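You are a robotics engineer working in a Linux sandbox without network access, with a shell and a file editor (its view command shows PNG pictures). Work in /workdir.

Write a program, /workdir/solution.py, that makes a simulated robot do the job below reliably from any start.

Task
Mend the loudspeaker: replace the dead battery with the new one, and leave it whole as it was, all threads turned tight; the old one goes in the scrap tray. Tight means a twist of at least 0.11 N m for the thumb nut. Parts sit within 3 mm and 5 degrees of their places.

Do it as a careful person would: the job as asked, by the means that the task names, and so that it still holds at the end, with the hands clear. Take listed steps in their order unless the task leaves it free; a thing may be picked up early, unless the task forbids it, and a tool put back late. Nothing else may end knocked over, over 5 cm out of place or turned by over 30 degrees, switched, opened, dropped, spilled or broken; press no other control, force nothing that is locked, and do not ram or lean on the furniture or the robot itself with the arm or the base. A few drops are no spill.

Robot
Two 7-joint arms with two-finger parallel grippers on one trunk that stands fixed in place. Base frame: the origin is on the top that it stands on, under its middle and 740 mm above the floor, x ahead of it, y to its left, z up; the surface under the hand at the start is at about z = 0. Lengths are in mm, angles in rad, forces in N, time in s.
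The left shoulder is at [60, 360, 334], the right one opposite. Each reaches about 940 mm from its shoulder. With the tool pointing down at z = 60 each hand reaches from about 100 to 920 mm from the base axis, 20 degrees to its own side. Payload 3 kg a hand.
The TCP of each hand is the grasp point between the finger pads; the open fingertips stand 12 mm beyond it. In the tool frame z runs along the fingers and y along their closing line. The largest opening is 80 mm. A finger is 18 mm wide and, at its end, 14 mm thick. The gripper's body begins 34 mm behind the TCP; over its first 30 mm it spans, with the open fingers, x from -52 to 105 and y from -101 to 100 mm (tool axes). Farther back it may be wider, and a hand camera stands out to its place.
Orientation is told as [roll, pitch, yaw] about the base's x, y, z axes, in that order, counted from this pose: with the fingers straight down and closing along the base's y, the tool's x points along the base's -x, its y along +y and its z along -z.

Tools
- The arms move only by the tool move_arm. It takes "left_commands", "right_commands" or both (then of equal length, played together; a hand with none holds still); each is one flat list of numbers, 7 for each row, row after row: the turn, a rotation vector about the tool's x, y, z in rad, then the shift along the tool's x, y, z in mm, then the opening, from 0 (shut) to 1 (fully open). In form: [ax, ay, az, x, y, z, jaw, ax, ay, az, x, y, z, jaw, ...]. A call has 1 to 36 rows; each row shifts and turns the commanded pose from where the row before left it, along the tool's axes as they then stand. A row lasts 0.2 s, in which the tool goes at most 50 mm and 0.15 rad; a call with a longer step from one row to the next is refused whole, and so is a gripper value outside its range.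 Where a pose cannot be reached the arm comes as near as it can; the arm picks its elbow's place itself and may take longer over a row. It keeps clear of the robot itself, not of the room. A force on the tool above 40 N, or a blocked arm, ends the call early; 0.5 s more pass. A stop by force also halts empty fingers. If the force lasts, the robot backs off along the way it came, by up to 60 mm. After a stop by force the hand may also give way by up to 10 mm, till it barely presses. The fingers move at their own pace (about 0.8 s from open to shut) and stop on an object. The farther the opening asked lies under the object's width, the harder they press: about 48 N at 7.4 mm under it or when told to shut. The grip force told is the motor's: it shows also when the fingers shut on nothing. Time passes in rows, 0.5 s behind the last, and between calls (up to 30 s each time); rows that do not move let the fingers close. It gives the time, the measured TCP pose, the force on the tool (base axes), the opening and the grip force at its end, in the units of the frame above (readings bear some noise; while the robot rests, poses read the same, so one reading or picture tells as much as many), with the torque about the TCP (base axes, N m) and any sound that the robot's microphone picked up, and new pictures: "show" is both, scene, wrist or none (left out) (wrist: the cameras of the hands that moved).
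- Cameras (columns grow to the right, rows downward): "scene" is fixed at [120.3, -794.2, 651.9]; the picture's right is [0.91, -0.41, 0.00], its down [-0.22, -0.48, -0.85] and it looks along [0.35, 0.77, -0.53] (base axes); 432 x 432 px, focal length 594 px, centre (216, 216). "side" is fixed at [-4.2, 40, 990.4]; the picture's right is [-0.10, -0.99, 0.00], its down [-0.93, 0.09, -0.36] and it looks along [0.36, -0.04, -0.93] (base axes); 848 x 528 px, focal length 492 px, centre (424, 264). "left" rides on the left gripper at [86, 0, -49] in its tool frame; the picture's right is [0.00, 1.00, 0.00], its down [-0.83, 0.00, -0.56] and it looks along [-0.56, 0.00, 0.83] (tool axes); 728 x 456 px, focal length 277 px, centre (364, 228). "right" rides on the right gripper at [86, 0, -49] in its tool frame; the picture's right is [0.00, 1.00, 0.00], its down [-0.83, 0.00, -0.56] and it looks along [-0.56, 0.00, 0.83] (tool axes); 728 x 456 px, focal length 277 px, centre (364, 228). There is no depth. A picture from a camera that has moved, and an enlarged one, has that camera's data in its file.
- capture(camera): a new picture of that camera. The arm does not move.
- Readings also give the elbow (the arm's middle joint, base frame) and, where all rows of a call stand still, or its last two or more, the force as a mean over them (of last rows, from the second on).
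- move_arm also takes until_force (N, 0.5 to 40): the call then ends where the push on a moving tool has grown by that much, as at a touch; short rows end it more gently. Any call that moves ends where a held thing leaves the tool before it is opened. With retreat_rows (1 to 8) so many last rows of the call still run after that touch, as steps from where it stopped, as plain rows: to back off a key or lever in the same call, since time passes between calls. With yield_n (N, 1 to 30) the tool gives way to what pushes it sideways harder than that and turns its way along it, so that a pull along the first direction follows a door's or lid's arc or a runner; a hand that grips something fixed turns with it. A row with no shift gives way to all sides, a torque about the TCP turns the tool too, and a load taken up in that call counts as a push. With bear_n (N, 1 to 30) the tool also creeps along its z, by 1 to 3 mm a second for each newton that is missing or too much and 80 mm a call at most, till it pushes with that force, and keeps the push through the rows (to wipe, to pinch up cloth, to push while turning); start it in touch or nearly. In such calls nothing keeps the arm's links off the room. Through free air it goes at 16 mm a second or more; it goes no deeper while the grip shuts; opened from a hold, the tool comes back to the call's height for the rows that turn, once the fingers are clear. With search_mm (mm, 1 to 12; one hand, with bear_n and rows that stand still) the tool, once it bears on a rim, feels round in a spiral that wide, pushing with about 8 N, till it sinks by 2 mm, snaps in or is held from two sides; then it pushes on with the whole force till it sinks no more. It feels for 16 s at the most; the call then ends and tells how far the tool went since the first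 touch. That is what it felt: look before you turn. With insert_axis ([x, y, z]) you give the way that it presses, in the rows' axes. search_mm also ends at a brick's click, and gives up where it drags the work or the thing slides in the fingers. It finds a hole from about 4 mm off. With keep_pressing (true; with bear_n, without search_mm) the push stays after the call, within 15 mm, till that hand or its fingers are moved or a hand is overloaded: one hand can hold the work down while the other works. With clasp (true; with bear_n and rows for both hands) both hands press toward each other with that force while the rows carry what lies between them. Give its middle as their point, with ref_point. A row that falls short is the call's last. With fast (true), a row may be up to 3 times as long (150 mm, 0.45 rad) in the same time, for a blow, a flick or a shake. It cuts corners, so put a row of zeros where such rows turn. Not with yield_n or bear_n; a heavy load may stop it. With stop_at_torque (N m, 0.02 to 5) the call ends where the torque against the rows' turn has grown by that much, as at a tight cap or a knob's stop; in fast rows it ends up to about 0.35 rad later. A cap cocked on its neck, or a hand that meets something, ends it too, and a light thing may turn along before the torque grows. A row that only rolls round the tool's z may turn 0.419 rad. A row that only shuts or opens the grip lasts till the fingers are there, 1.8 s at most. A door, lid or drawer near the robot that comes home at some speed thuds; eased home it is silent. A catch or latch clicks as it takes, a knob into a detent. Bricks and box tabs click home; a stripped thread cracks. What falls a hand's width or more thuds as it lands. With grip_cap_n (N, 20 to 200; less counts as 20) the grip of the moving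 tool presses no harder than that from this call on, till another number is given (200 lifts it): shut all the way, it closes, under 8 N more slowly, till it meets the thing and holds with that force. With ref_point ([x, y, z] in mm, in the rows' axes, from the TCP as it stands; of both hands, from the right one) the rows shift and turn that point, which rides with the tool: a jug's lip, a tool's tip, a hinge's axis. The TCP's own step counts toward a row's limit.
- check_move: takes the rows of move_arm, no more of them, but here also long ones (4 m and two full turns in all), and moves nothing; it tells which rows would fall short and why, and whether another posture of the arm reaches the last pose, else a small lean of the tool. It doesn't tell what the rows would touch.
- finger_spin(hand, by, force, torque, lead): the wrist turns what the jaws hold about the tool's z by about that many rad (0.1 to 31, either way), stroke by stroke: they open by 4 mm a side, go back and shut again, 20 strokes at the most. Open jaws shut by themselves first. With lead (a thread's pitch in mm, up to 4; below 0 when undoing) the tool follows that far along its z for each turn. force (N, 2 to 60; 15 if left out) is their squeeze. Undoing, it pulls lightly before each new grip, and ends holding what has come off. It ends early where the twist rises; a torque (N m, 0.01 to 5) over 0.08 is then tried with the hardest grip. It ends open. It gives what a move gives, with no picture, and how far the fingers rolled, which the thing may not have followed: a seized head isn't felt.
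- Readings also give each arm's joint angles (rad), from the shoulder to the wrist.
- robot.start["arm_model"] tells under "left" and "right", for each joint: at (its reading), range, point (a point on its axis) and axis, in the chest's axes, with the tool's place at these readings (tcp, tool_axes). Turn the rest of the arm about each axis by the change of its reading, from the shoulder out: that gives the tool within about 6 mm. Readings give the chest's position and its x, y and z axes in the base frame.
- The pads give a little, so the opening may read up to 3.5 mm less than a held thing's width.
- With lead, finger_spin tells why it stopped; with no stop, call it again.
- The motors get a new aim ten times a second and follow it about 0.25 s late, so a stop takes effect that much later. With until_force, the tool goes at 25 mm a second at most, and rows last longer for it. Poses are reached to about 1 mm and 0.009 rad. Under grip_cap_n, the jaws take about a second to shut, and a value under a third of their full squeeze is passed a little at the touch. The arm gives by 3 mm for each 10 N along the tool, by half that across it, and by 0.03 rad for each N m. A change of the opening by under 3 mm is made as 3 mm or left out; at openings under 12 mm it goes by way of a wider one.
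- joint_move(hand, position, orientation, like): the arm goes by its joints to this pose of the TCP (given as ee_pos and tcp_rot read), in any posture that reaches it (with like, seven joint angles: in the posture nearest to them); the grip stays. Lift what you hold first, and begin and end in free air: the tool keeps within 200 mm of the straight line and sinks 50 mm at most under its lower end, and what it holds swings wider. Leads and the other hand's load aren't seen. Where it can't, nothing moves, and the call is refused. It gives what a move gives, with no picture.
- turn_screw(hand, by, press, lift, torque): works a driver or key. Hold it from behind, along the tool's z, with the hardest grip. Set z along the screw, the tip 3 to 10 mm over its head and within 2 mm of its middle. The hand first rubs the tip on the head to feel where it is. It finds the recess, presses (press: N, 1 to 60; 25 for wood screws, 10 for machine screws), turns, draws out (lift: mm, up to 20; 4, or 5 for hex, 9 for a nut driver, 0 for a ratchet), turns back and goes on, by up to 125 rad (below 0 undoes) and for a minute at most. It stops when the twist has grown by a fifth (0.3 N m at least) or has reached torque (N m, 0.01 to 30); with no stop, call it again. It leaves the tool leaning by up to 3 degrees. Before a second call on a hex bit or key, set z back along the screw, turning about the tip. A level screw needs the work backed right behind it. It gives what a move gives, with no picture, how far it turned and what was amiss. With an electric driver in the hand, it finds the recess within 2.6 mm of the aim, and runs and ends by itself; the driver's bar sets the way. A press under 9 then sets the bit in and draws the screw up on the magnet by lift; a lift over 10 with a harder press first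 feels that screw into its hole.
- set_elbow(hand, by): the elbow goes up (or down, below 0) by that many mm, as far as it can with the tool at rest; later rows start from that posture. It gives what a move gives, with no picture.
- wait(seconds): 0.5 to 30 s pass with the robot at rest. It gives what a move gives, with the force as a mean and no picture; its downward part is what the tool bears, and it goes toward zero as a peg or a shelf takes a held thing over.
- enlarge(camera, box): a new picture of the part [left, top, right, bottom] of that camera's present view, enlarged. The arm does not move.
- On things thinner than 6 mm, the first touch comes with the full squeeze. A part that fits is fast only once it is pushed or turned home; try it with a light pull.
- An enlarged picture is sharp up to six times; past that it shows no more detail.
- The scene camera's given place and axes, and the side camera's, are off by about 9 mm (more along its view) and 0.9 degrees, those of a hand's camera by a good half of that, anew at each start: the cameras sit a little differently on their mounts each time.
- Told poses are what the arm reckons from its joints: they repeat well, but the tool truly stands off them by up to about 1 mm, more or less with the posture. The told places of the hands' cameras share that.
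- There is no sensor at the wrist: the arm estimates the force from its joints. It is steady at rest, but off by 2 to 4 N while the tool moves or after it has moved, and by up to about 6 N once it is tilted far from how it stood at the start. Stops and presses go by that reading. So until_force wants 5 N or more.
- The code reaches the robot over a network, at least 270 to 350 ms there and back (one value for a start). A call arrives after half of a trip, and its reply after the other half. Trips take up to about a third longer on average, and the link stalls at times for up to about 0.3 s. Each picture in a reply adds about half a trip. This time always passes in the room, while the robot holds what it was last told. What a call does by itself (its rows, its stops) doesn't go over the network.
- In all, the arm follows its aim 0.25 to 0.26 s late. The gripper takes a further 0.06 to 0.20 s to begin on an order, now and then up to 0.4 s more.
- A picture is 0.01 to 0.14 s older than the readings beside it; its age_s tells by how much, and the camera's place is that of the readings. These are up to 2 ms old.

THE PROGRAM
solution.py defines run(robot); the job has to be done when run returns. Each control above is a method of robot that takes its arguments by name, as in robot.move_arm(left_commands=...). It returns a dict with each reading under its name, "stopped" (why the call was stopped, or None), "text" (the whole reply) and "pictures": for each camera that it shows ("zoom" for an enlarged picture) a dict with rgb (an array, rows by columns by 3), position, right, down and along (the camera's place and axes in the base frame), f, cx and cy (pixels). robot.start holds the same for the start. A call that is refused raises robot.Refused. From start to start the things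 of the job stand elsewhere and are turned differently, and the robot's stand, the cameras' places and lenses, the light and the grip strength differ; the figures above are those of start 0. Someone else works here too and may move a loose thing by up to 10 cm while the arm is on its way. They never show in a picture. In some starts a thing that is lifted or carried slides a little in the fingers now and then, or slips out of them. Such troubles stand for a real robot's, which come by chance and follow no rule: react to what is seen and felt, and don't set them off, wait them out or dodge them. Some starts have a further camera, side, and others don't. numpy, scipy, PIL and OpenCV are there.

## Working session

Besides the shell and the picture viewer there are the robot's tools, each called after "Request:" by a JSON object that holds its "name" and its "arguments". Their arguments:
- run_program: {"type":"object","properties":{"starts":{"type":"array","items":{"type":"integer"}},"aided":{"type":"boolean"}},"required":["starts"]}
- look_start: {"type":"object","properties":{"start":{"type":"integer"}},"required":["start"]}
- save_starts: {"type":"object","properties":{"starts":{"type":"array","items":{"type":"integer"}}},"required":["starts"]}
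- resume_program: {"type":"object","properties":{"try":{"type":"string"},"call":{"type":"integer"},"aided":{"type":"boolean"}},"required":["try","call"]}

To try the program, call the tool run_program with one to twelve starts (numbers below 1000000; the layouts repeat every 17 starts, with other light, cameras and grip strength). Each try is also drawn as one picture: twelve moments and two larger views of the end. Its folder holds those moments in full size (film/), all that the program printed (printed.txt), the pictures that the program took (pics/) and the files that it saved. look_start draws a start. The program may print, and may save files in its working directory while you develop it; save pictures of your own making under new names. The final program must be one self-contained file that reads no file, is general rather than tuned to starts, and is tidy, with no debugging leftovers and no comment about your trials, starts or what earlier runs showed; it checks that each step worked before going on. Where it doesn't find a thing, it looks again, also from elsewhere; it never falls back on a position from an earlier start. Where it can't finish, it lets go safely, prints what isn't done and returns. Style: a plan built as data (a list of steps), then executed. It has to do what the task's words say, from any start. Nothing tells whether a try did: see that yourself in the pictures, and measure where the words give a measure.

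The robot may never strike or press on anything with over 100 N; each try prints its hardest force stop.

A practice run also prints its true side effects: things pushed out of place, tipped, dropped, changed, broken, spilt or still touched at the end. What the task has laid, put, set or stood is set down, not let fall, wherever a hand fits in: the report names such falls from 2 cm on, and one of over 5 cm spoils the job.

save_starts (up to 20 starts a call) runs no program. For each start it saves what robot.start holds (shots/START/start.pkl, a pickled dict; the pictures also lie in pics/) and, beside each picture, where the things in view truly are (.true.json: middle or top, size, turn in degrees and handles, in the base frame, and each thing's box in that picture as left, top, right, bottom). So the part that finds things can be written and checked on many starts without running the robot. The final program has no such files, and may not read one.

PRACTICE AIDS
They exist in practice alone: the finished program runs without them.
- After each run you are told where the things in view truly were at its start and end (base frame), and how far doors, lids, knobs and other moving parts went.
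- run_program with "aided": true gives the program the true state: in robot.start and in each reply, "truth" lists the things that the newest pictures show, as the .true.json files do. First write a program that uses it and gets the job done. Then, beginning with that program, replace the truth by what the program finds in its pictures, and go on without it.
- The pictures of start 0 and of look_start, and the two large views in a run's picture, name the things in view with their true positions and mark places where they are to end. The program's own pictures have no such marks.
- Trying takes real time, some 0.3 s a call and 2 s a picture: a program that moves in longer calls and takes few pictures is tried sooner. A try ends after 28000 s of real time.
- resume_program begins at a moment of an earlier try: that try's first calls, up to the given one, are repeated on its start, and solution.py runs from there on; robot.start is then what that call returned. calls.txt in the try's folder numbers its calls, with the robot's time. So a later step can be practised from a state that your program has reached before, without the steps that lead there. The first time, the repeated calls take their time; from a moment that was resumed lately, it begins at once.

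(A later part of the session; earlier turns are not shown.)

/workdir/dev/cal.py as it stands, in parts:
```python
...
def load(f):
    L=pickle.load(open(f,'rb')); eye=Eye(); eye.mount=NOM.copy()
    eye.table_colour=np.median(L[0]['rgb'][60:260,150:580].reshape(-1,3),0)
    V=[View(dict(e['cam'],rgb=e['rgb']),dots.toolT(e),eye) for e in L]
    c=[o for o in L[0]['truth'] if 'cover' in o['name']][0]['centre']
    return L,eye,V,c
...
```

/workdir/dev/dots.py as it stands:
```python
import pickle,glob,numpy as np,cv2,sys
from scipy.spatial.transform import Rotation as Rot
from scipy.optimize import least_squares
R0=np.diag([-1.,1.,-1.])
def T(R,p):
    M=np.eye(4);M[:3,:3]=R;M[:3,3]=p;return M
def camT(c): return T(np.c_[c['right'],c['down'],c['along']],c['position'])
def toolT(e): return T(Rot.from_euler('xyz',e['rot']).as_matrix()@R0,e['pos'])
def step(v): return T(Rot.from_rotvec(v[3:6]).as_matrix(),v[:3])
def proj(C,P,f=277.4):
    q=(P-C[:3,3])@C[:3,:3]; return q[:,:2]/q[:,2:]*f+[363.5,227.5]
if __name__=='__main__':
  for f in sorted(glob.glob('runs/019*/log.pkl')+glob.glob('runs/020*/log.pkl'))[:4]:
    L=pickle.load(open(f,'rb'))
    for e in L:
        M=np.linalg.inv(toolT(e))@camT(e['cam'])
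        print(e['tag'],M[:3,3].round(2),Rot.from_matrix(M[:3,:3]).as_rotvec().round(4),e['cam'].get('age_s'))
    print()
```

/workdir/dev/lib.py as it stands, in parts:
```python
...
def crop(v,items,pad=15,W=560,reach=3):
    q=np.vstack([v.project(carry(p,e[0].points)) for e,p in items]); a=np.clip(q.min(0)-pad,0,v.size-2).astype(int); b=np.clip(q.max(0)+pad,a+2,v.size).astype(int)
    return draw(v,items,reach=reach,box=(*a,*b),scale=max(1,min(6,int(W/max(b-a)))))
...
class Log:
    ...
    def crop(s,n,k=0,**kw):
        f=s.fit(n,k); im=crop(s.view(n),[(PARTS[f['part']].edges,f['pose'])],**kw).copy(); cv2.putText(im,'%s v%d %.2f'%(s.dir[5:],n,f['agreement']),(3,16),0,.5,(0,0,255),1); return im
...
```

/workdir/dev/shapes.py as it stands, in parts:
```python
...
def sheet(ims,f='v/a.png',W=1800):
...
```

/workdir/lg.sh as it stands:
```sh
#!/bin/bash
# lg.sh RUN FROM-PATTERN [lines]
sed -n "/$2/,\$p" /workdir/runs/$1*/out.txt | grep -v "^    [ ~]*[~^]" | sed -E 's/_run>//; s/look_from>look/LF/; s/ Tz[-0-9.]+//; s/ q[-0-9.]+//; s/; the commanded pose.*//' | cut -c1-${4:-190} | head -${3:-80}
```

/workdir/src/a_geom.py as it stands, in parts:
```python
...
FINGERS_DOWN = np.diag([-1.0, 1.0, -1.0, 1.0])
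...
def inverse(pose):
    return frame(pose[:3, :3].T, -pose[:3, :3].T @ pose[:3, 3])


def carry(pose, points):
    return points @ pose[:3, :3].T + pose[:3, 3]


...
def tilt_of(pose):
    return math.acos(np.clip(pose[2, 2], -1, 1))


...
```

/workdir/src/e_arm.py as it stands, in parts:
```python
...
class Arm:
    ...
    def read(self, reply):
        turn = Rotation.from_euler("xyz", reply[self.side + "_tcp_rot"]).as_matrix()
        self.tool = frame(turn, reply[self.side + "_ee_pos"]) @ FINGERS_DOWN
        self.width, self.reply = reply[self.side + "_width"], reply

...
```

```bash
cd /workdir; ./lg.sh 031_start53 "== screw the left" 60 230; echo; ./lg.sh 031_start58 "== screw the right" 45 230
```

```text
== screw the left nut tight
#166 t593 survey>LF (338.4 -15.6 359.6 | 90.4 t17.1) d[-0.2, 1.0, -0.4] F[0.2, 0.9, -0.4] w80.1
#167 t596 survey>untwist>swing (338.6 -15.6 359.2 | 90.4 t16.9) d[0.1, 0.4, -0.6] F[2.2, 0.5, 0.5] w80.1
     spot v66 scrap tray (382.7 -161.9 -0.0 | 72.3 t0.0)
     spot v66 cover (205.7 110.0 -0.0 | -90.2 t0.0)
     spot v66 left nut NOT SEEN
#168 t600 screw_on>bring>inspect_speaker>LF (318.6 78.7 112.0 | 90.2 t0.2) d[0.0, -0.7, 0.2] F[1.1, 0.1, 0.0] w80.1
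     fit v67 driver plate (318.6 79.4 30.8 | -90.0 t0.0) -> (318.3 78.8 30.8 | -89.9 t0.0) a0.96 TRUE [318.0, 79.0] -90.0 0 z31.0
     grip 0 0 True
#169 t604 screw_on>bring>fetch>inspect>LF (296.4 -115.8 74.9 | -0.5 t0.3) d[0.5, -0.4, 0.6] F[0.5, 0.1, 1.8] w80.1
     fit v68 left nut (295.9 -115.4 0.0 | 179.5 t0.0) -> (295.8 -115.1 0.0 | -179.6 t0.0) a0.97 TRUE [296.0, -115.0] 29.0 0 z0.0
     grip 0 0 True
#170 t609 screw_on>bring>fetch>grasp (296.1 -115.9 14.7 | 0.4 t0.3) d[0.3, -0.8, 0.4] F[0.9, -0.1, 0.4] w28.1
#171 t610 screw_on>bring>fetch>grasp>look (296.1 -116.1 14.6 | 0.4 t0.3) d[0.3, -1.0, 0.3] F[0.8, 0.1, 0.4] w0.0
#172 t612 screw_on>bring>fetch>grasp (296.1 -116.1 14.6 | 0.4 t0.3) d[0.3, -1.0, 0.3] F[0.9, 0.1, 0.4] w28.1
While trying to screw the left nut tight: the fingers missed the left nut.
#173 t619 survey>LF (338.1 -16.5 359.8 | 90.0 t17.6) d[-0.2, 0.7, -0.2] F[-0.1, -1.1, -1.0] w80.1
     spot v70 scrap tray (384.6 -162.4 -0.0 | 72.4 t0.0)
     spot v70 cover (205.3 110.1 -0.0 | -90.2 t0.0)
     spot v70 left nut (213.1 -90.8 -0.0 | 179.9 t0.0)
#174 t624 screw_on>bring>inspect_speaker>LF (318.3 78.2 111.4 | 89.9 t0.2) d[0.0, -0.6, -0.4] F[1.3, -0.6, 0.9] w80.1
     fit v71 driver plate (318.3 78.8 30.8 | -89.9 t0.0) -> (318.4 79.1 30.8 | -89.9 t0.0) a0.97 TRUE [318.0, 79.0] -90.0 0 z31.0
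     grip 0 0 True
#175 t628 screw_on>bring>fetch>inspect>LF (213.1 -90.8 74.6 | 0.0 t0.0) d[0.0, 0.0, 0.3] F[2.2, -0.1, 1.2] w80.1
     fit v72 left nut (213.1 -90.8 -0.0 | 179.9 t0.0) -> (214.0 -91.2 0.0 | 179.3 t0.0) a1.00 TRUE [214.0, -91.0] 51.0 0 z0.0
     grip 0 0 True
#176 t632 screw_on>bring>fetch>grasp (214.5 -91.2 14.3 | -0.5 t0.1) d[0.5, -0.0, -0.0] F[1.7, 0.2, 2.5] w27.9
#177 t634 screw_on>bring>fetch>grasp>look (214.5 -91.3 14.1 | -0.5 t0.1) d[0.5, -0.1, -0.2] F[1.6, 0.2, 2.6] w16.8
     fit v73 left nut (214.0 -91.2 0.0 | 179.3 t0.0) -> (214.2 -91.3 0.0 | -179.6 t0.0) a0.79 TRUE [214.0, -91.0] 51.0 1 z0.0
     fit v73 left nut (214.2 -91.3 0.0 | -179.6 t0.0) -> (213.9 -91.3 0.3 | -179.6 t3.2) a0.82 TRUE [214.0, -91.0] 51.0 1 z0.0
#178 t642 screw_on>insert>lower>LF (315.2 128.5 75.9 | -129.2 t0.3) d[0.5, -0.7, -1.2] F[1.3, -0.7, 0.6] w16.5
#179 t644 screw_on>insert>lower>LF (318.4 136.8 76.8 | -120.8 t0.2) d[0.2, -0.0, -0.3] F[2.1, -2.7, 1.4] w16.5
     fit v74 left nut (318.7 137.2 62.9 | 60.1 t3.4) -> (318.5 137.0 62.5 | 60.1 t3.4) a0.75 TRUE [319.0, 137.0] -82.0 0 z63.0
     fit v74 left nut (318.7 137.2 62.9 | 60.1 t3.4) -> (318.7 137.2 62.9 | 60.1 t3.4) a0.71 TRUE [319.0, 137.0] -82.0 0 z63.0
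#180 t647 screw_on>insert>lower (317.8 137.2 65.6 | -120.8 t0.2) d[-0.4, 0.4, 5.1] F[0.5, -1.0, 3.2] w16.5 stopped in row 9: TOUCH
     gap 0.1
#181 t648 screw_on>let_go (317.9 136.1 65.5 | -120.8 t0.2) d[-0.3, -0.7, -0.1] F[0.9, -0.4, 2.8] w26.5
#182 t650 screw_on>tighten>stroke (318.4 136.8 65.5 | -120.8 t0.2) d[0.1, -0.3, -0.2] F[1.2, -0.6, 2.3] w26.5
#183 t654 screw_on>tighten>stroke (318.8 137.0 65.6 | -24.5 t0.1) d[0.5, -0.1, 0.5] F[2.5, 0.0, 1.2] w16.5
#184 t658 screw_on>tighten>stroke (318.2 137.1 65.9 | -120.6 t0.2) d[-0.1, 0.0, 0.8] F[0.9, -1.1, 0.0] w27.5
#185 t663 screw_on>tighten>stroke (318.4 137.3 65.3 | -24.5 t0.1) d[0.1, 0.2, 0.8] F[1.2, -0.2, 0.3] w16.5
#186 t666 screw_on>tighten>stroke (318.7 137.0 65.5 | -120.5 t0.1) d[0.4, -0.1, 1.0] F[1.7, -0.3, 1.2] w27.5
#187 t670 screw_on>tighten>stroke (318.8 137.2 65.3 | -24.4 t0.2) d[0.5, 0.1, 1.4] F[0.3, -0.7, 0.3] w16.7
#188 t674 screw_on>tighten>stroke (318.7 136.7 65.2 | -120.6 t0.1) d[0.4, -0.4, 1.3] F[1.6, 0.5, -0.4] w26.7
#189 t681 screw_on>tighten>stroke (318.0 137.3 64.8 | -24.3 t0.1) d[-0.3, 0.2, 1.4] F[0.5, 1.2, 0.0] w16.5
#190 t684 screw_on>tighten>stroke (318.2 136.9 64.4 | -120.7 t0.1) d[-0.1, -0.2, 1.0] F[2.5, 0.3, 0.5] w27.5
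#191 t688 screw_on>tighten>stroke (318.3 137.2 64.1 | -24.6 t0.1) d[-0.0, 0.1, 1.3] F[-0.1, 0.0, 3.3] w16.2
#192 t692 screw_on>tighten>stroke (318.1 137.3 63.9 | -120.4 t0.1) d[-0.2, 0.2, 1.1] F[1.8, -0.2, 0.4] w27.0
#193 t696 screw_on>tighten>stroke (318.4 137.1 63.3 | -24.4 t0.2) d[0.1, 0.0, 1.1] F[0.2, -0.6, 1.3] w16.7
#194 t700 screw_on>tighten>stroke (318.4 137.0 62.8 | -120.6 t0.1) d[0.1, -0.1, 0.6] F[1.2, 0.3, -2.1] w26.5
#195 t704 screw_on>tighten>stroke (318.6 137.2 62.8 | -24.4 t0.1) d[0.3, 0.1, 1.2] F[1.2, 1.4, -0.5] w16.7
#196 t707 screw_on>tighten>stroke (318.3 136.9 62.3 | -129.8 t0.3) d[-0.0, -0.2, 0.7] F[1.6, -0.1, 0.8] w26.5
#197 t711 screw_on>tighten>stroke (318.3 137.2 62.3 | -14.9 t0.0) d[-0.0, 0.1, 1.2] F[0.1, -0.4, -1.4] w16.5
#198 t715 screw_on>tighten>stroke (318.7 136.7 62.5 | -177.6 t0.1) d[0.4, -0.4, 1.4] F[2.1, 1.4, 1.0] w27.5
#199 t722 screw_on>tighten>stroke (318.5 137.3 62.2 | 89.2 t0.3) d[0.2, 0.2, 1.2] F[0.8, 1.5, -1.0] w16.2 stopped in row 24: TWIST
#200 t724 screw_on>tighten>stroke (317.7 137.4 61.6 | -177.8 t0.3) d[-0.6, 0.3, 0.6] F[1.4, 0.5, 0.9] w27.0
#201 t726 screw_on>tighten>stroke (317.7 137.6 61.4 | 173.2 t0.2) d[-0.6, 0.5, 0.4] F[0.4, -0.5, -0.1] w16.8 stopped in row 4: TWIST
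#202 t728 screw_on (318.3 137.8 91.7 | 173.2 t0.2) d[0.6, 0.2, 0.3] F[0.3, -0.6, -1.8] w26.9
== clip the cover on
#203 t735 survey>LF (338.2 -15.8 360.5 | 90.2 t17.4) d[-0.2, 1.1, 0.5] F[0.3, 2.1, -3.3] w79.9

== screw the right nut tight
#145 t521 survey>LF (288.3 -15.3 360.1 | 89.9 t17.2) d[0.4, -0.1, 0.1] F[-2.1, 0.0, 1.3] w80.0
     spot v66 scrap tray (324.8 -128.7 -0.0 | 73.3 t0.0)
     spot v66 cover (296.3 290.8 -0.0 | -90.2 t0.0)
     spot v66 right nut (249.9 -100.1 -0.0 | 180.0 t0.0)
     spot v66 left nut (385.5 -191.3 -0.0 | -180.0 t0.0)
#146 t525 screw_on>bring>inspect_speaker>LF (267.7 81.1 111.7 | 90.0 t0.0) d[-0.2, 0.3, -0.1] F[-1.4, -0.5, 0.4] w80.0
     fit v67 driver plate (267.9 80.8 30.8 | -90.0 t0.0) -> (267.8 81.0 30.8 | -89.9 t0.0) a0.96 TRUE [268.0, 81.0] -90.0 0 z31.0
     grip 0 0 True
#147 t529 screw_on>bring>fetch>inspect>LF (249.5 -99.9 73.8 | -0.1 t0.3) d[-0.4, 0.2, -0.5] F[0.9, 0.4, 0.0] w80.0
     fit v68 right nut (249.9 -100.1 -0.0 | 180.0 t0.0) -> (250.0 -100.7 0.0 | 180.0 t0.0) a1.00 TRUE [250.0, -100.0] 25.0 0 z0.0
     grip 0 0 True
#148 t534 screw_on>bring>fetch>grasp (250.0 -100.6 14.5 | -0.0 t0.3) d[0.0, 0.1, 0.2] F[-1.0, -0.8, -0.8] w28.1
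#149 t535 screw_on>bring>fetch>grasp>look (250.1 -100.5 14.3 | -0.0 t0.2) d[0.1, 0.2, -0.0] F[-0.9, -0.7, -0.9] w16.9
     fit v69 right nut (250.0 -100.7 0.0 | 180.0 t0.0) -> (250.0 -100.7 0.0 | -178.9 t0.0) a0.85 TRUE [250.0, -100.0] 25.0 0 z0.0
     fit v69 right nut (250.0 -100.7 0.0 | -178.9 t0.0) -> (249.9 -100.7 0.3 | -178.9 t3.0) a0.79 TRUE [250.0, -100.0] 25.0 0 z0.0
#150 t544 screw_on>insert>lower>LF (267.8 19.2 77.2 | -130.2 t0.2) d[0.5, 0.5, -0.1] F[-0.7, -0.3, -0.2] w16.9
#151 t545 screw_on>insert>lower>LF (268.2 22.6 77.2 | -122.0 t0.2) d[0.3, -0.2, -0.1] F[-0.7, 0.5, -1.2] w16.9
     fit v70 right nut (268.1 22.9 63.2 | 59.1 t3.0) -> (267.9 22.4 62.9 | 59.1 t3.8) a0.77 TRUE [268.0, 22.0] -97.0 0 z63.0
     fit v70 right nut (268.1 22.9 63.2 | 59.1 t3.0) -> (268.1 22.9 63.2 | 59.1 t3.0) a0.75 TRUE [268.0, 22.0] -97.0 0 z63.0
#152 t548 screw_on>insert>lower (267.8 22.5 65.7 | -122.0 t0.2) d[-0.1, -0.3, 5.0] F[0.0, 1.3, 0.9] w16.9 stopped in row 10: TOUCH
     gap 0.0
#153 t550 screw_on>let_go (267.8 22.4 65.6 | -122.0 t0.2) d[-0.1, -0.4, -0.1] F[-0.1, 1.7, 0.0] w26.8
#154 t551 screw_on>tighten>stroke (267.7 23.4 65.4 | -122.0 t0.2) d[-0.1, 0.4, -0.3] F[-0.1, 1.1, -0.3] w26.8
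#155 t554 screw_on>tighten>stroke (267.4 22.6 64.9 | -25.3 t0.2) d[-0.4, -0.4, -0.2] F[-2.3, 0.2, -0.5] w16.8
#156 t558 screw_on>tighten>stroke (267.5 22.8 65.7 | -121.4 t0.2) d[-0.3, -0.2, 0.6] F[1.3, -0.2, 2.5] w26.8
#157 t562 screw_on>tighten>stroke (267.7 22.5 65.2 | -25.4 t0.1) d[-0.1, -0.5, 0.7] F[0.4, 2.0, -1.6] w16.9
#158 t566 screw_on>tighten>stroke (268.1 22.7 65.5 | -121.7 t0.3) d[0.3, -0.3, 1.0] F[-0.9, 2.1, 0.1] w27.0
#159 t570 screw_on>tighten>stroke (267.9 22.6 65.0 | -25.7 t0.2) d[0.1, -0.4, 1.1] F[-2.1, -2.8, 1.0] w16.5
#160 t574 screw_on>tighten>stroke (267.9 22.7 65.4 | -121.6 t0.1) d[0.1, -0.3, 1.5] F[1.5, 2.0, -1.7] w27.4
#161 t577 screw_on>tighten>stroke (267.6 22.6 64.2 | -25.7 t0.3) d[-0.2, -0.4, 0.8] F[0.5, -2.8, 1.5] w16.6
#162 t581 screw_on>tighten>stroke (267.3 23.0 63.8 | -121.6 t0.3) d[-0.5, 0.0, 0.4] F[-0.5, 0.2, -0.4] w26.7
#163 t585 screw_on>tighten>stroke (267.7 22.5 63.4 | -25.4 t0.0) d[-0.1, -0.5, 0.6] F[-1.6, 1.9, -0.2] w16.9
#164 t589 screw_on>tighten>stroke (267.8 22.9 64.0 | -121.6 t0.1) d[-0.0, -0.1, 1.2] F[0.0, 0.9, 1.6] w27.0
#165 t593 screw_on>tighten>stroke (267.8 22.6 63.5 | -25.5 t0.1) d[-0.0, -0.4, 1.3] F[-0.8, -0.9, -0.5] w16.3
#166 t597 screw_on>tighten>stroke (268.0 23.2 63.2 | -121.6 t0.1) d[0.2, 0.2, 1.0] F[-1.2, 2.1, -0.8] w27.3
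#167 t600 screw_on>tighten>stroke (267.5 22.7 62.5 | -25.4 t0.1) d[-0.3, -0.3, 0.9] F[0.0, -0.5, -0.6] w16.5
#168 t604 screw_on>tighten>stroke (267.8 23.3 62.8 | -130.7 t0.4) d[-0.0, 0.3, 1.2] F[2.0, 0.1, -0.3] w27.4
#169 t608 screw_on>tighten>stroke (267.6 22.9 61.9 | -16.7 t0.3) d[-0.2, -0.1, 0.8] F[1.5, -2.5, 0.4] w16.5
#170 t611 screw_on>tighten>stroke (268.0 23.1 62.5 | -179.0 t0.2) d[0.2, 0.1, 1.4] F[0.4, 1.3, -0.3] w27.4
#171 t618 screw_on>tighten>stroke (267.8 22.4 61.0 | 83.8 t0.2) d[-0.0, -0.6, 0.0] F[0.5, -0.2, 0.0] w16.9 stopped in row 25: TWIST
#172 t620 screw_on>tighten>stroke (267.5 22.8 61.3 | -178.4 t0.1) d[-0.3, -0.2, 0.3] F[0.1, 1.0, -1.2] w27.0
#173 t623 screw_on>tighten>stroke (268.7 22.2 61.1 | 166.5 t0.1) d[0.9, -0.8, 0.1] F[0.7, 1.8, 0.7] w16.5 stopped in row 5: TWIST
#174 t625 screw_on (267.7 21.8 91.0 | 166.7 t0.1) d[-1.0, -0.4, -0.1] F[0.0, 2.7, -1.8] w27.4
== screw the left nut tight
```

```bash
cd /workdir && ./lg.sh 031_start56 "== take out the driver" 32 330; echo; ./lg.sh 031_start61 "== put in the new" 16 330
```

```text
== take out the driver plate
#82 t284 survey>LF (337.3 133.9 359.3 | 90.2 t17.1) d[0.4, -0.1, -0.7] F[0.5, 0.2, -0.1] w79.9
#83 t286 survey>untwist>swing (337.0 134.1 359.0 | 90.3 t17.1) d[-0.0, 0.1, -0.8] F[0.7, -0.3, -0.9] w79.9
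     spot v26 scrap tray (263.9 -35.6 -0.0 | -2.7 t0.0)
     spot v26 new battery (149.8 47.7 -0.0 | 160.4 t0.0)
     spot v26 cover (399.0 -8.6 -0.0 | -90.1 t0.0)
     spot v26 right nut (188.0 126.5 -0.0 | -180.0 t0.0)
     spot v26 left nut (233.4 65.9 -0.0 | 180.0 t0.0)
#84 t290 remove>take_out>inspect_speaker>LF (318.1 229.6 112.0 | 90.0 t0.3) d[1.2, -0.4, 0.2] F[0.1, 0.2, 0.2] w79.9
     fit v27 driver plate (316.9 230.0 30.8 | -89.9 t0.0) -> (317.4 230.6 30.8 | -89.3 t0.0) a0.97 TRUE [318.0, 231.0] -89.0 0 z31.0
#85 t295 remove>take_out>grasp (318.2 230.9 51.8 | 90.5 t0.2) d[0.8, 0.3, -0.0] F[0.8, -0.1, 0.8] w55.9
#86 t296 remove>take_out>grasp>look (318.1 230.8 51.5 | 90.5 t0.2) d[0.7, 0.2, -0.3] F[0.7, -0.1, 0.9] w45.4
     fit v28 driver plate (317.4 230.6 30.8 | -89.3 t0.0) -> (318.1 230.0 30.8 | -89.8 t0.0) a0.84 TRUE [319.0, 230.0] -90.0 0 z30.0
     fit v28 driver plate (318.1 230.0 30.8 | -89.8 t0.0) -> (318.0 230.1 30.6 | -89.8 t0.1) a0.86 TRUE [319.0, 230.0] -90.0 0 z30.0
#87 t302 remove>lay_aside>touch_down>lower>LF (265.4 364.8 75.4 | -179.0 t0.3) d[1.2, -0.2, -0.3] F[0.1, -0.2, -0.7] w45.4
     fit v29 driver plate (266.1 364.7 54.5 | 0.7 t0.1) -> (265.9 364.7 54.3 | 0.6 t0.1) a0.49 TRUE [266.0, 365.0] 1.0 0 z54.0
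     fit v29 driver plate (266.1 364.7 54.5 | 0.7 t0.1) -> (266.1 364.7 54.5 | 0.7 t0.1) a0.49 TRUE [266.0, 365.0] 1.0 0 z54.0
#88 t308 remove>lay_aside>touch_down>lower (264.3 365.9 21.5 | -179.0 t0.3) d[0.1, 0.9, 5.8] F[-0.6, 0.6, 0.6] w45.4 stopped in row 22: TOUCH
     gap 0.8
#89 t310 remove>lay_aside>let_go (264.8 365.3 21.3 | -179.0 t0.3) d[0.6, 0.3, -0.2] F[-0.6, 0.6, 0.2] w55.4
#90 t311 remove>lay_aside>look (264.8 365.2 81.7 | -179.0 t0.3) d[0.6, 0.2, 0.2] F[1.5, -0.9, -0.6] w55.4
     fit v30 driver plate (265.0 365.0 0.0 | 0.7 t0.0) -> (265.2 365.2 0.0 | 0.8 t0.0) a1.00 TRUE [266.0, 365.0] 1.0 0 z0.0
== take out the board
#91 t312 survey>LF (264.7 365.2 81.3 | -179.0 t0.3) d[-72.7, 230.6, -278.7] F[1.4, -0.9, -0.6] w55.4 right hand out of reach, approached as far as the arm can: row 1 (row 1: the arm would meet the other arm; short by 21.0 mm and 0.0 rad)
While trying to take out the board: a pose was out of reach.
#92 t314 survey>LF (264.7 365.2 81.3 | -179.0 t0.3) d[-72.7, 230.6, -278.7] F[1.3, -0.8, -0.7] w79.9 right hand out of reach, approached as far as the arm can: row 1 (row 1: the arm would meet the other arm; short by 21.0 mm and 0.0 rad)
While trying to take out the board: a pose was out of reach.
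#93 t315 survey>LF (264.7 365.2 81.3 | -179.0 t0.3) d[-72.7, 230.6, -278.7] F[1.4, -0.8, -0.6] w79.9 right hand out of reach, approached as far as the arm can: row 1 (row 1: the arm would meet the other arm; short by 21.0 mm and 0.0 rad)
While trying to take out the board: a pose was out of reach.
#94 t316 survey>LF (264.7 365.2 81.3 | -179.0 t0.3) d[-72.7, 230.6, -278.7] F[1.4, -0.8, -0.7] w79.9 right hand out of reach, approached as far as the arm can: row 1 (row 1: the arm would meet the other arm; short by 21.0 mm and 0.0 rad)
While trying to take out the board: a pose was out of reach.
#95 t318 survey>LF (264.7 365.3 81.3 | -179.0 t0.3) d[-72.7, 230.7, -278.7] F[1.4, -0.8, -0.6] w79.9 right hand out of reach, approached as far as the arm can: row 1 (row 1: the arm would meet the other arm; short by 21.0 mm and 0.0 rad)

== put in the new battery
#108 t378 survey>LF (338.7 134.5 359.4 | 90.1 t17.4) d[0.5, 0.1, -0.6] F[2.0, -0.1, -1.4] w79.7
#109 t380 survey>untwist>swing (338.5 134.7 358.9 | 90.0 t17.7) d[0.1, 0.3, -0.9] F[2.1, 1.1, -2.5] w79.7
     spot v42 scrap tray (400.0 -22.9 -0.0 | 10.2 t0.0)
     spot v42 new battery (425.9 267.4 -0.0 | 67.9 t0.0)
     spot v42 cover (204.6 155.2 -0.0 | -90.4 t0.0)
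     spot v42 right nut (401.2 108.9 -0.0 | 180.0 t0.0)
     spot v42 left nut (278.1 34.4 -0.0 | -180.0 t0.0)
     spot v42 driver plate (203.8 -24.6 -0.0 | -89.9 t0.0)
     spot v42 board (308.5 96.2 -0.0 | 0.5 t0.0)
#110 t384 fit>bring>inspect_speaker>LF (322.5 242.6 359.3 | 90.2 t30.4) d[4.5, -30.8, 256.3] F[3.2, 1.7, -2.2] w79.7 right hand out of reach, approached as far as the arm can: row 6 (row 6: the arm is stretched; short by 31.0 mm and 0.07 rad)
While trying to put in the new battery: a pose was out of reach.
#111 t387 survey>LF (338.2 134.0 360.6 | 89.9 t17.3) d[-0.0, -0.4, 0.6] F[1.3, 0.9, -1.1] w79.7
     spot v43 scrap tray (400.0 -22.5 -0.0 | 10.0 t0.0)
     spot v43 new battery (426.2 268.2 -0.0 | 67.3 t0.0)
     spot v43 cover (204.6 155.8 0.0 | -90.3 t0.0)
```

```bash
cd /workdir && ./lg.sh 031_start53 "== clip the cover on" 40 230; echo; ./lg.sh 031_start58 "== screw the left" 40 230
```

```text
== clip the cover on
#203 t735 survey>LF (338.2 -15.8 360.5 | 90.2 t17.4) d[-0.2, 1.1, 0.5] F[0.3, 2.1, -3.3] w79.9
     spot v75 scrap tray (384.5 -162.3 -0.0 | 72.5 t0.0)
     spot v75 cover (205.2 110.1 -0.0 | -90.2 t0.0)
#204 t739 clip_on>bring>inspect_speaker>LF (318.3 79.0 112.1 | 90.0 t0.1) d[-0.1, -0.1, 0.3] F[1.2, -1.4, 1.5] w79.9
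     fit v76 driver plate (318.4 79.1 30.8 | -89.9 t0.0) -> (319.0 78.8 30.8 | -90.2 t0.0) a0.93 TRUE [319.0, 79.0] -90.0 0 z31.0
     grip 0 0 True
#205 t742 clip_on>bring>fetch>inspect>LF (204.5 109.8 86.3 | 90.0 t0.1) d[-0.7, -0.3, 0.3] F[1.6, 1.6, 0.7] w79.9
     fit v77 cover (205.2 110.1 -0.0 | -90.2 t0.0) -> (204.4 110.1 -0.0 | -90.2 t0.0) a1.00 TRUE [205.0, 110.0] -90.0 0 z0.0
     grip 0 0 True
#206 t746 clip_on>bring>fetch>grasp (204.7 109.9 26.0 | 90.0 t0.1) d[0.3, -0.2, 0.0] F[1.0, 0.5, 1.6] w67.8
#207 t748 clip_on>bring>fetch>grasp>look (204.5 110.0 25.7 | 90.0 t0.1) d[0.1, -0.1, -0.3] F[1.0, 0.5, 1.6] w57.5
     fit v78 cover (204.4 110.1 -0.0 | -90.2 t0.0) -> (204.6 110.0 -0.0 | -90.3 t0.0) a0.88 TRUE [205.0, 110.0] -90.0 0 z0.0
     fit v78 cover (204.6 110.0 -0.0 | -90.3 t0.0) -> (204.5 110.0 -0.1 | -90.3 t0.2) a0.87 TRUE [205.0, 110.0] -90.0 0 z0.0
#208 t752 clip_on>insert>lower>LF (319.0 82.0 99.1 | 90.1 t0.4) d[0.1, 3.1, 7.4] F[-4.2, 4.6, 15.9] w57.0
     fit v79 cover (319.1 82.0 73.4 | -90.1 t0.1) -> (320.0 78.8 52.8 | -90.2 t4.8) a0.95 TRUE [320.0, 81.0] -90.0 5 z46.0
     fit v79 cover (319.1 82.0 73.4 | -90.1 t0.1) -> (319.1 82.0 73.4 | -90.1 t0.1) a0.04 TRUE [320.0, 81.0] -90.0 5 z46.0
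#209 t754 clip_on>insert>lower (320.0 76.3 101.3 | 90.3 t4.5) d[0.7, -2.1, 41.0] F[1.6, -0.1, 1.5] w57.0 stopped in row 5: TOUCH
#210 t756 clip_on>insert>lower (320.4 76.6 101.2 | 90.2 t4.3) d[1.1, -1.8, 40.9] F[0.5, 0.2, 0.9] w57.0 stopped in row 4: TOUCH
     gap 35.9
#211 t774 clip_on>insert (324.2 77.8 100.8 | 90.5 t4.9) d[4.9, -0.6, -0.4] F[1.6, 1.7, 8.5] w57.0 the right tool went since the first touch: [4.3, 1.0, -0.1]
#212 t775 clip_on>insert (323.9 76.8 100.9 | 90.5 t4.9) d[-0.3, -1.0, 39.6] F[0.5, -0.6, 2.1] w57.0 stopped in row 3: TOUCH
While trying to clip the cover on: the cover did not go into its place.
#213 t778 lay_aside>touch_down>lower>LF (204.7 76.9 100.7 | 90.2 t4.7) d[-0.6, -2.6, -0.6] F[1.8, 1.1, 1.3] w57.0
     fit v80 cover (204.4 77.4 54.3 | -90.1 t0.2) -> (204.4 76.7 54.3 | -90.0 t1.1) a0.97 TRUE [204.0, 78.0] -90.0 1 z53.0
     fit v80 cover (204.4 77.4 54.3 | -90.1 t0.2) -> (204.4 77.4 54.3 | -90.1 t0.2) a0.38 TRUE [204.0, 78.0] -90.0 1 z53.0
#214 t784 lay_aside>touch_down>lower (204.6 79.6 46.3 | 90.4 t5.7) d[-0.7, 0.3, 5.0] F[0.7, 0.9, 1.9] w57.0 stopped in row 22: TOUCH
     gap 0.0
#215 t785 lay_aside>let_go (204.8 78.4 46.2 | 90.2 t5.7) d[-0.5, -0.9, -0.1] F[1.8, 1.5, 1.2] w67.0
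#216 t786 lay_aside>look (204.9 78.6 106.2 | 90.2 t5.7) d[-0.4, -0.7, -0.1] F[2.0, 0.3, 0.6] w67.0
     fit v81 cover (205.0 80.0 0.0 | -90.2 t0.0) -> (208.6 78.9 -0.0 | -90.2 t0.0) a1.00 TRUE [209.0, 80.0] -90.0 0 z0.0
#217 t792 survey>LF (338.6 -17.9 359.3 | 90.1 t17.3) d[-0.4, -0.7, -0.7] F[-1.5, 0.6, 0.3] w80.1
     spot v82 scrap tray (382.9 -161.8 -0.0 | 71.6 t0.0)
     spot v82 cover (208.9 79.6 -0.0 | -90.2 t0.0)
#218 t796 clip_on>bring>inspect_speaker>LF (318.1 78.2 111.4 | 89.9 t0.3) d[-0.9, -0.6, -0.4] F[2.7, 0.7, 0.8] w80.1
     fit v83 driver plate (319.0 78.8 30.8 | -90.2 t0.0) -> (315.4 77.2 30.8 | -89.2 t0.0) a0.00
While trying to clip the cover on: the driver plate does not sit in its place.
#219 t801 survey>LF (338.9 -17.2 360.3 | 90.1 t17.1) d[-0.1, -0.0, 0.3] F[1.8, 1.6, -1.8] w80.1
     spot v84 scrap tray (385.2 -162.1 -0.0 | 72.5 t0.0)
     spot v84 cover (209.6 79.5 -0.0 | -90.1 t0.0)

== screw the left nut tight
#175 t631 survey>LF (286.2 -14.3 359.4 | 90.3 t17.3) d[-1.6, 0.7, -0.6] F[-0.7, 0.2, 0.5] w79.5
#176 t633 survey>untwist>swing (286.3 -14.1 359.3 | 90.3 t17.4) d[-0.4, 0.6, -0.5] F[-0.8, 0.5, 0.0] w79.5
     spot v71 scrap tray (324.8 -129.3 -0.0 | 73.1 t0.0)
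     spot v71 cover (296.6 290.0 -0.0 | -90.4 t0.0)
     spot v71 left nut (385.5 -191.9 -0.0 | -179.9 t0.0)
#177 t637 screw_on>bring>inspect_speaker>LF (268.1 81.4 112.6 | 90.1 t0.3) d[0.3, 0.4, 0.8] F[-0.1, -0.2, 0.2] w79.5
     fit v72 driver plate (267.8 81.0 30.8 | -89.9 t0.0) -> (267.6 81.0 30.8 | -90.4 t0.0) a0.97 TRUE [267.0, 81.0] -90.0 0 z31.0
     grip 1 0 True
#178 t642 screw_on>bring>fetch>inspect>LF (385.3 -192.1 74.6 | -29.6 t0.2) d[-0.2, -0.2, 0.3] F[0.4, 3.6, 1.2] w79.5
     fit v73 left nut (385.5 -191.9 -0.0 | -179.9 t0.0) -> (385.7 -190.8 0.0 | -179.5 t0.0) a1.00 TRUE [386.0, -191.0] 32.0 0 z0.0
     grip 1 0 True
#179 t647 screw_on>bring>fetch>grasp (386.4 -190.3 13.6 | -29.6 t0.2) d[0.7, 0.5, -0.7] F[0.2, 0.3, 0.4] w27.9
#180 t648 screw_on>bring>fetch>grasp>look (386.2 -190.4 13.5 | -29.6 t0.2) d[0.5, 0.4, -0.8] F[0.1, 0.3, 0.3] w16.8
     fit v74 left nut (385.7 -190.8 0.0 | -179.5 t0.0) -> (386.3 -190.7 -0.0 | -179.2 t0.0) a0.51 TRUE [386.0, -190.0] 33.0 0 z0.0
     fit v74 left nut (386.3 -190.7 -0.0 | -179.2 t0.0) -> (388.3 -191.7 -1.4 | -179.2 t0.9) a0.54 TRUE [386.0, -190.0] 33.0 0 z0.0
#181 t657 screw_on>insert>lower>LF (301.9 44.9 135.9 | 165.6 t0.3) d[0.1, 0.0, -0.6] F[-0.6, -1.2, -1.6] w16.8
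#182 t660 screw_on>insert>lower>LF (268.0 139.3 76.2 | -116.0 t0.3) d[-0.2, 0.2, -0.3] F[-1.1, -0.5, -1.2] w16.8
     fit v75 left nut (266.9 137.1 61.3 | 94.4 t1.0) -> (267.8 139.5 62.8 | 94.3 t3.8) a0.80 TRUE [268.0, 139.0] -53.0 0 z63.0
     fit v75 left nut (266.9 137.1 61.3 | 94.4 t1.0) -> (266.9 137.1 61.3 | 94.4 t1.0) a0.59 TRUE [268.0, 139.0] -53.0 0 z63.0
#183 t663 screw_on>insert>lower (266.7 135.6 64.8 | -115.7 t5.2) d[-0.0, -0.1, 6.4] F[-0.6, 1.0, 1.1] w16.5 stopped in row 10: TOUCH
     gap 1.4
#184 t680 screw_on>insert (263.9 136.4 64.8 | -117.1 t5.5) d[-2.8, 0.7, 0.0] F[10.6, -3.7, 7.4] w16.5 the right tool went since the first touch: [-2.8, 0.3, 0.2]
#185 t682 screw_on>insert (264.4 136.3 64.6 | -117.2 t5.5) d[0.5, -0.1, 5.2] F[2.0, -1.4, -0.4] w16.5 stopped in row 3: TOUCH
While trying to screw the left nut tight: the left nut did not go into its place.
#186 t685 lay_aside>touch_down>lower>LF (253.9 114.5 95.0 | -152.2 t7.7) d[32.4, 181.4, 28.0] F[-0.6, 2.8, -0.8] w16.8 stopped in row 9: the force on the tool passed its limit at 49 N (the readings are from after the stop)
#187 t693 lay_aside>touch_down>lower>LF (432.7 -172.5 162.9 | 59.6 t4.9) d[1.2, -0.6, -2.4] F[-1.3, 2.7, -0.9] w16.3
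#188 t695 lay_aside>touch_down>lower>LF (431.5 -172.1 64.1 | 59.6 t4.9) d[0.0, -0.2, -2.9] F[-0.7, -0.6, -0.6] w16.3
     fit v76 left nut (431.1 -173.2 50.7 | -90.1 t0.9) -> (426.0 -181.7 55.5 | -90.0 t8.5) a0.40 TRUE [426.0, -182.0] 144.0 26 z51.0
     fit v76 left nut (431.1 -173.2 50.7 | -90.1 t0.9) -> (431.1 -173.2 50.7 | -90.1 t0.9) a0.00 TRUE [426.0, -182.0] 144.0 26 z51.0
#189 t700 lay_aside>touch_down>lower (432.0 -171.1 13.5 | 59.6 t4.9) d[0.5, 0.8, 6.5] F[-0.7, 0.5, 1.1] w16.3 stopped in row 21: TOUCH
     gap 1.5
#190 t702 lay_aside>let_go (432.0 -171.1 13.5 | 59.6 t4.9) d[0.5, 0.8, -0.0] F[-0.3, 0.7, 0.9] w26.2
#191 t703 lay_aside>look (431.7 -172.2 73.0 | 59.6 t4.9) d[0.2, -0.3, -0.5] F[0.3, -0.5, -0.8] w26.2
     fit v77 left nut (430.0 -175.0 0.0 | -90.4 t0.0) -> (425.5 -183.1 0.0 | -90.5 t0.0) a1.00 TRUE [426.0, -183.0] 143.0 0 z0.0
#192 t709 survey>LF (288.3 -16.9 361.6 | 90.0 t17.0) d[0.7, -1.9, 1.6] F[-1.6, -0.3, 0.4] w80.0
     spot v78 scrap tray (324.7 -128.8 -0.0 | 72.8 t0.0)
     spot v78 cover (296.6 290.9 -0.0 | -90.3 t0.0)
     spot v78 left nut (424.2 -183.3 0.0 | 180.0 t0.0)
#193 t713 screw_on>bring>inspect_speaker>LF (267.4 81.9 113.5 | 89.6 t0.4) d[-0.2, 0.9, 1.7] F[0.0, 0.6, 0.4] w80.0
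```

```bash
cd /workdir && cat dev/t_slide.py; cat > dev/t_slide.py <<'EOF'
exec(open('dev/lib.py').read())
import sys
NM={'cover':'grille cover','driver plate':'driver plate','board':'amplifier board','new battery':'new battery','dead battery':'dead battery','left nut':'thumb nut','right nut':'thumb nut'}
tot=0
for pat in sys.argv[1:]:
  for d in sorted(glob.glob('runs/'+pat+'*')):
    try: L=pickle.load(open(d+'/log.pkl','rb'))
    except Exception: continue
    seen=set(); ref=None
    for f in L['fits']:
        if f['view'] in seen or not f['tag'].endswith(('take_up','check_hold')): continue
        seen.add(f['view']); e=L['views'][f['view']]
        t=[o for o in e['truth'] or [] if o['name']==NM[f['part']] and 'centre' in o]
        if not t: continue
        t=min(t,key=lambda o:math.dist(o['centre'],f['prior'][:3,3]))
        rel=carry(inverse(e['tool']),np.array([t['centre']],float))[0]
        if f['tag'].endswith('take_up'): ref=rel; continue
        tot+=1
        if ref is not None and (np.abs(rel-ref).max()>1.9 or (t.get('tilt') or 0)>2): print(d[5:],'v%d'%f['view'],f['part'],f['tag'].split('>')[0],'moved',(rel-ref).round(1),'tilt',t.get('tilt'),'hand tilt %.0f'%math.degrees(tilt_of(e['tool']@FINGERS_DOWN)))
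print(tot)
EOF
python dev/t_slide.py 023 024 025 026 027 031; grep -h "slipped" runs/0[23]*/out.txt | sort | uniq -c; grep -h -A1 "screw_on>insert>lower " runs/0[23]*/out.txt | grep gap | sort | uniq -c
```

```text
exec(open('dev/lib.py').read())
for d in sorted(glob.glob('runs/'+sys.argv[1]+'*')):
    L=Log(d[5:]); F=[f for f in L.fits if 'check_hold' in f['tag']]
    for a,b in zip(F[::2],F[1::2]):
        tool=L.L['views'][a['view']]['tool']; s=step_of(inverse(tool)@a['pose']@inverse(a['prior'])@tool)
        if a['agreement']>b['agreement']+.1 or a['agreement']<.45 or np.abs(s[:3]).max()>1.2: print(d[5:],'v%d'%a['view'],a['part'],s[:3].round(1),np.degrees(s[3:]).round(1),round(a['agreement'],2),round(b['agreement'],2))
023_start18 v40 dead battery scrap moved [0.8 0.2 0.2] tilt 17 hand tilt 17
023_start27 v29 driver plate remove moved [ 0.4 -0.1  4.3] tilt 0 hand tilt 0
025_start43 v40 dead battery scrap moved [-0.1 -0.5  3.2] tilt 0 hand tilt 0
025_start43 v70 right nut screw_on moved [-0.2 -0.   2.1] tilt 1 hand tilt 0
031_start51 v65 right nut screw_on moved [-1.  -2.   0.2] tilt 0 hand tilt 0
031_start51 v70 left nut screw_on moved [-0.6 -2.5 -0.4] tilt 0 hand tilt 0
031_start52 v40 dead battery scrap moved [-0.7  0.   2.5] tilt 17 hand tilt 17
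031_start52 v53 board fit moved [0.1 0.5 4. ] tilt 1 hand tilt 1
031_start53 v79 cover clip_on moved [ 1.  -0.3 20.4] tilt 5 hand tilt 0
031_start53 v80 cover lay_aside moved [ 0.9  0.6 21. ] tilt 1 hand tilt 5
031_start58 v76 left nut lay_aside moved [10.5 -0.5 -2.4] tilt 26 hand tilt 5
253
      1 While the new battery slipped out of the fingers
      1 While trying to put back the driver plate: the driver plate slipped out of the fingers.
      1 While trying to put the dead battery in the scrap tray: the dead battery slipped out of the fingers.
      2 While trying to take off the cover: the cover slipped out of the fingers.
      1 While trying to take out the board: the board slipped out of the fingers.
      3      gap -0.1
      8      gap -0.2
      2      gap -0.3
      1      gap -0.4
      2      gap -0.5
      7      gap 0.0
      6      gap 0.1
      4      gap 0.2
      1      gap 0.7
      1      gap 0.8
      1      gap 1.4
```

```bash
cd /workdir && cat > dev/q.py <<'EOF'
exec(open('dev/lib.py').read())
L=Log('031_start58')
ims=[L.crop(69,0),L.crop(70,0),L.crop(74,0),L.crop(74,1),L.crop(75,0),L.crop(76,0)]
sheet(ims)
EOF
python dev/q.py; grep -n "def sheet" -A10 dev/cal.py dev/shapes.py | head -20
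```

```text
dev/shapes.py:26:def sheet(ims,f='v/a.png',W=1800):
dev/shapes.py-27-    rows=[[]]
dev/shapes.py-28-    for im in ims:
dev/shapes.py-29-        if sum(i.shape[1] for i in rows[-1])+im.shape[1]>W: rows.append([])
dev/shapes.py-30-        rows[-1].append(im)
dev/shapes.py-31-    out=[]
dev/shapes.py-32-    for r in rows:
dev/shapes.py-33-        h=max(i.shape[0] for i in r); R=np.zeros((h,W,3),np.uint8); x=0
dev/shapes.py-34-        for i in r: R[:i.shape[0],x:x+i.shape[1]]=i; x+=i.shape[1]
dev/shapes.py-35-        out.append(R)
dev/shapes.py-36-    cv2.imwrite(f,np.vstack(out))
```

View /workdir/v/a.png

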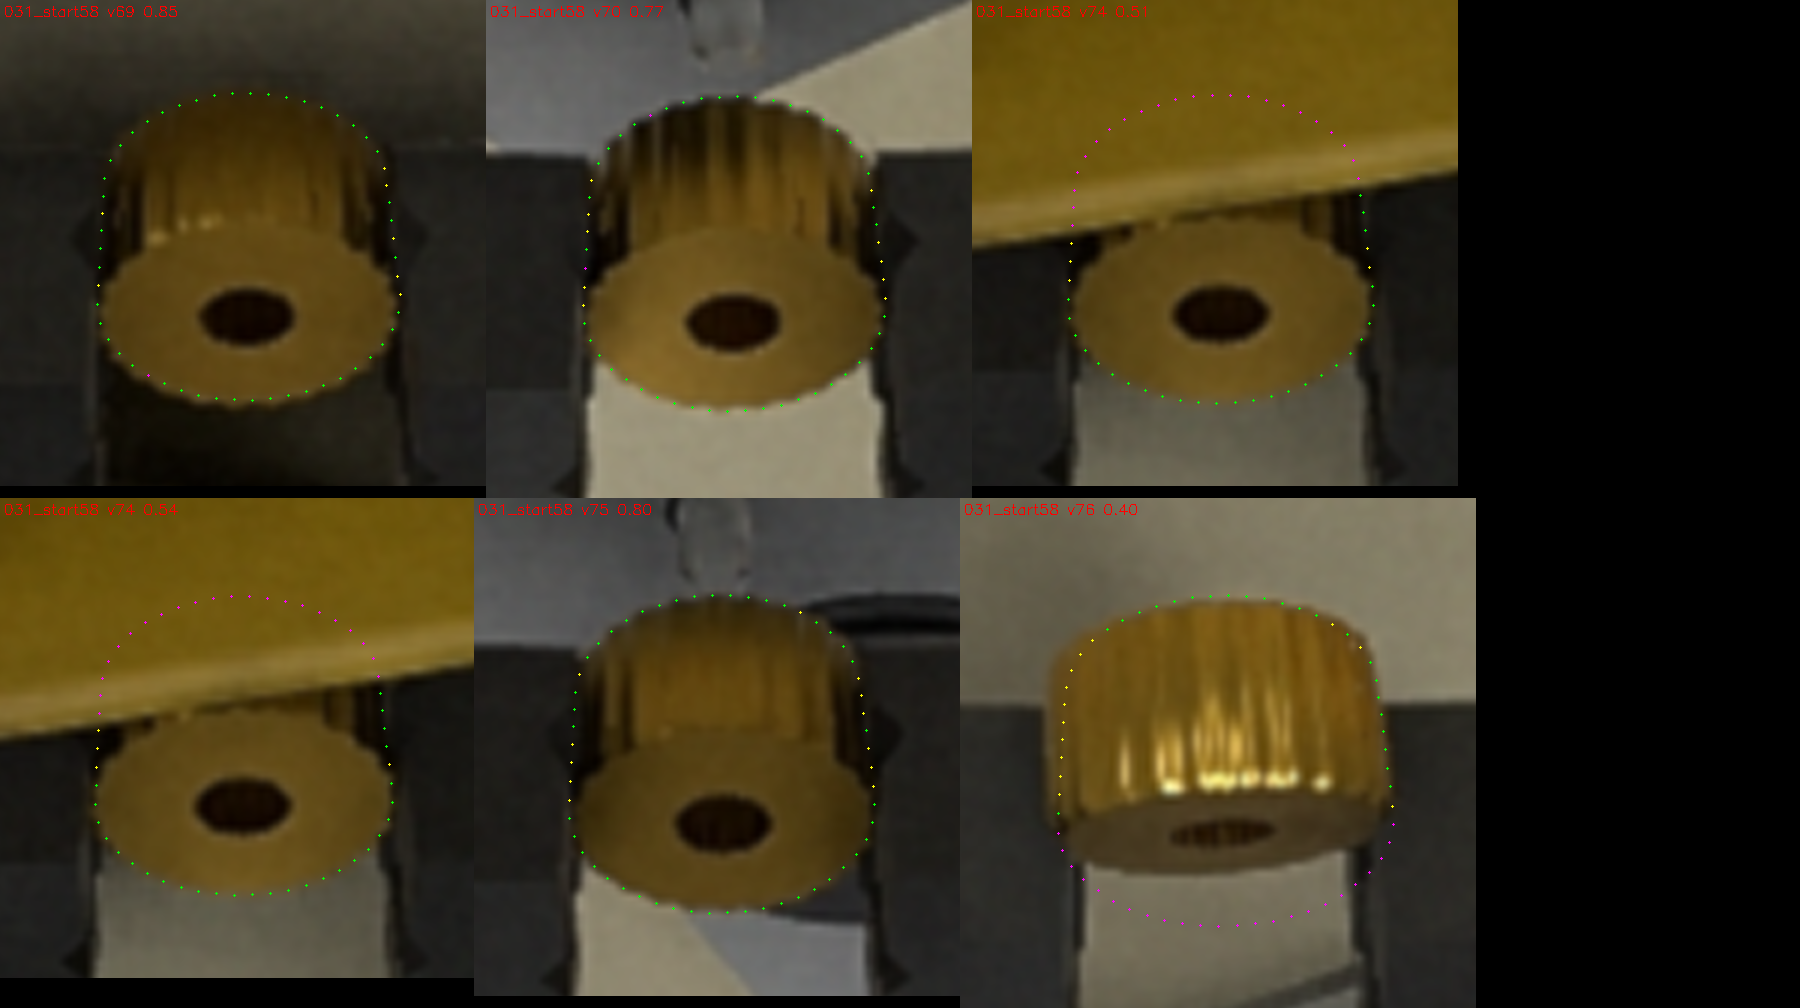

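```bash
cd /workdir && grep -n "SHELL_LOOKOUT" src_025/*.py | head -3; grep -h "inspect_speaker>look_from" runs/0[23]*/out.txt | grep " t3[0-9]\.[0-9])" | sed -E 's/.*look \(([-0-9.]+) ([-0-9.]+) ([-0-9.]+) .*/\1 \2 \3/' | awk '{printf "%d %d %d\n",$1/10,$2/10,$3/10}' | sort | uniq -c; grep -rn "check_move" dev/*.py runs/0*/printed.txt 2>/dev/null | head; grep -l check_move runs/*/calls.txt | head; cat dev/t_shell.py
```

```text
src_025/f_hand.py:4:SHELL_LOOKOUT = hand_pose(-43, 0, 100, math.pi, .6)  # the camera looks straight down on the shell's middle
src_025/f_hand.py:142:        pose = expected @ (SHELL_LOOKOUT if part is SHELL else raised(part.grips[0].pose, LOOK_HEIGHT))
      9 26 12 10
      3 26 17 10
      9 31 12 10
     38 31 17 10
      6 31 7 10
      4 32 24 35
      1 32 24 36
exec(open('dev/lib.py').read())
import itertools
pts=SHELL.edges[0].points
data=[]
for d in sorted(glob.glob('runs/025*')):
    L=Log(d[5:])
    for f in L.fits:
        if f['part']=='shell':
            v=L.view(f['view']); t=[o for o in v.truth if 'shell' in o['name']][0]
            data.append((d[9:],v,f['prior'],t))
for name,col in (('black',BLACK),('dull .65',[(REDNESS-BLUENESS,-.65,.25)]),('dull .75',[(REDNESS-BLUENESS,-.75,.25)]),('dull .85',[(REDNESS-BLUENESS,-.85,.25)])):
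    SHELL.edges=[Edge(pts,col)]; R=[]
    for d,v,prior,t in data:
        p,a=refine([v],SHELL,prior@flat(1,-1.5,0,.01)); R.append([*(p[:2,3]-t['centre'][:2]),np.degrees(yaw_of(p))-t['yaw'],a])
    R=np.array(R); print(name,'mean',R.mean(0).round(2),'sd',R.std(0).round(2),'max',np.abs(R[:,:3]).max(0).round(2),'amin',R[:,3].min().round(2))
```

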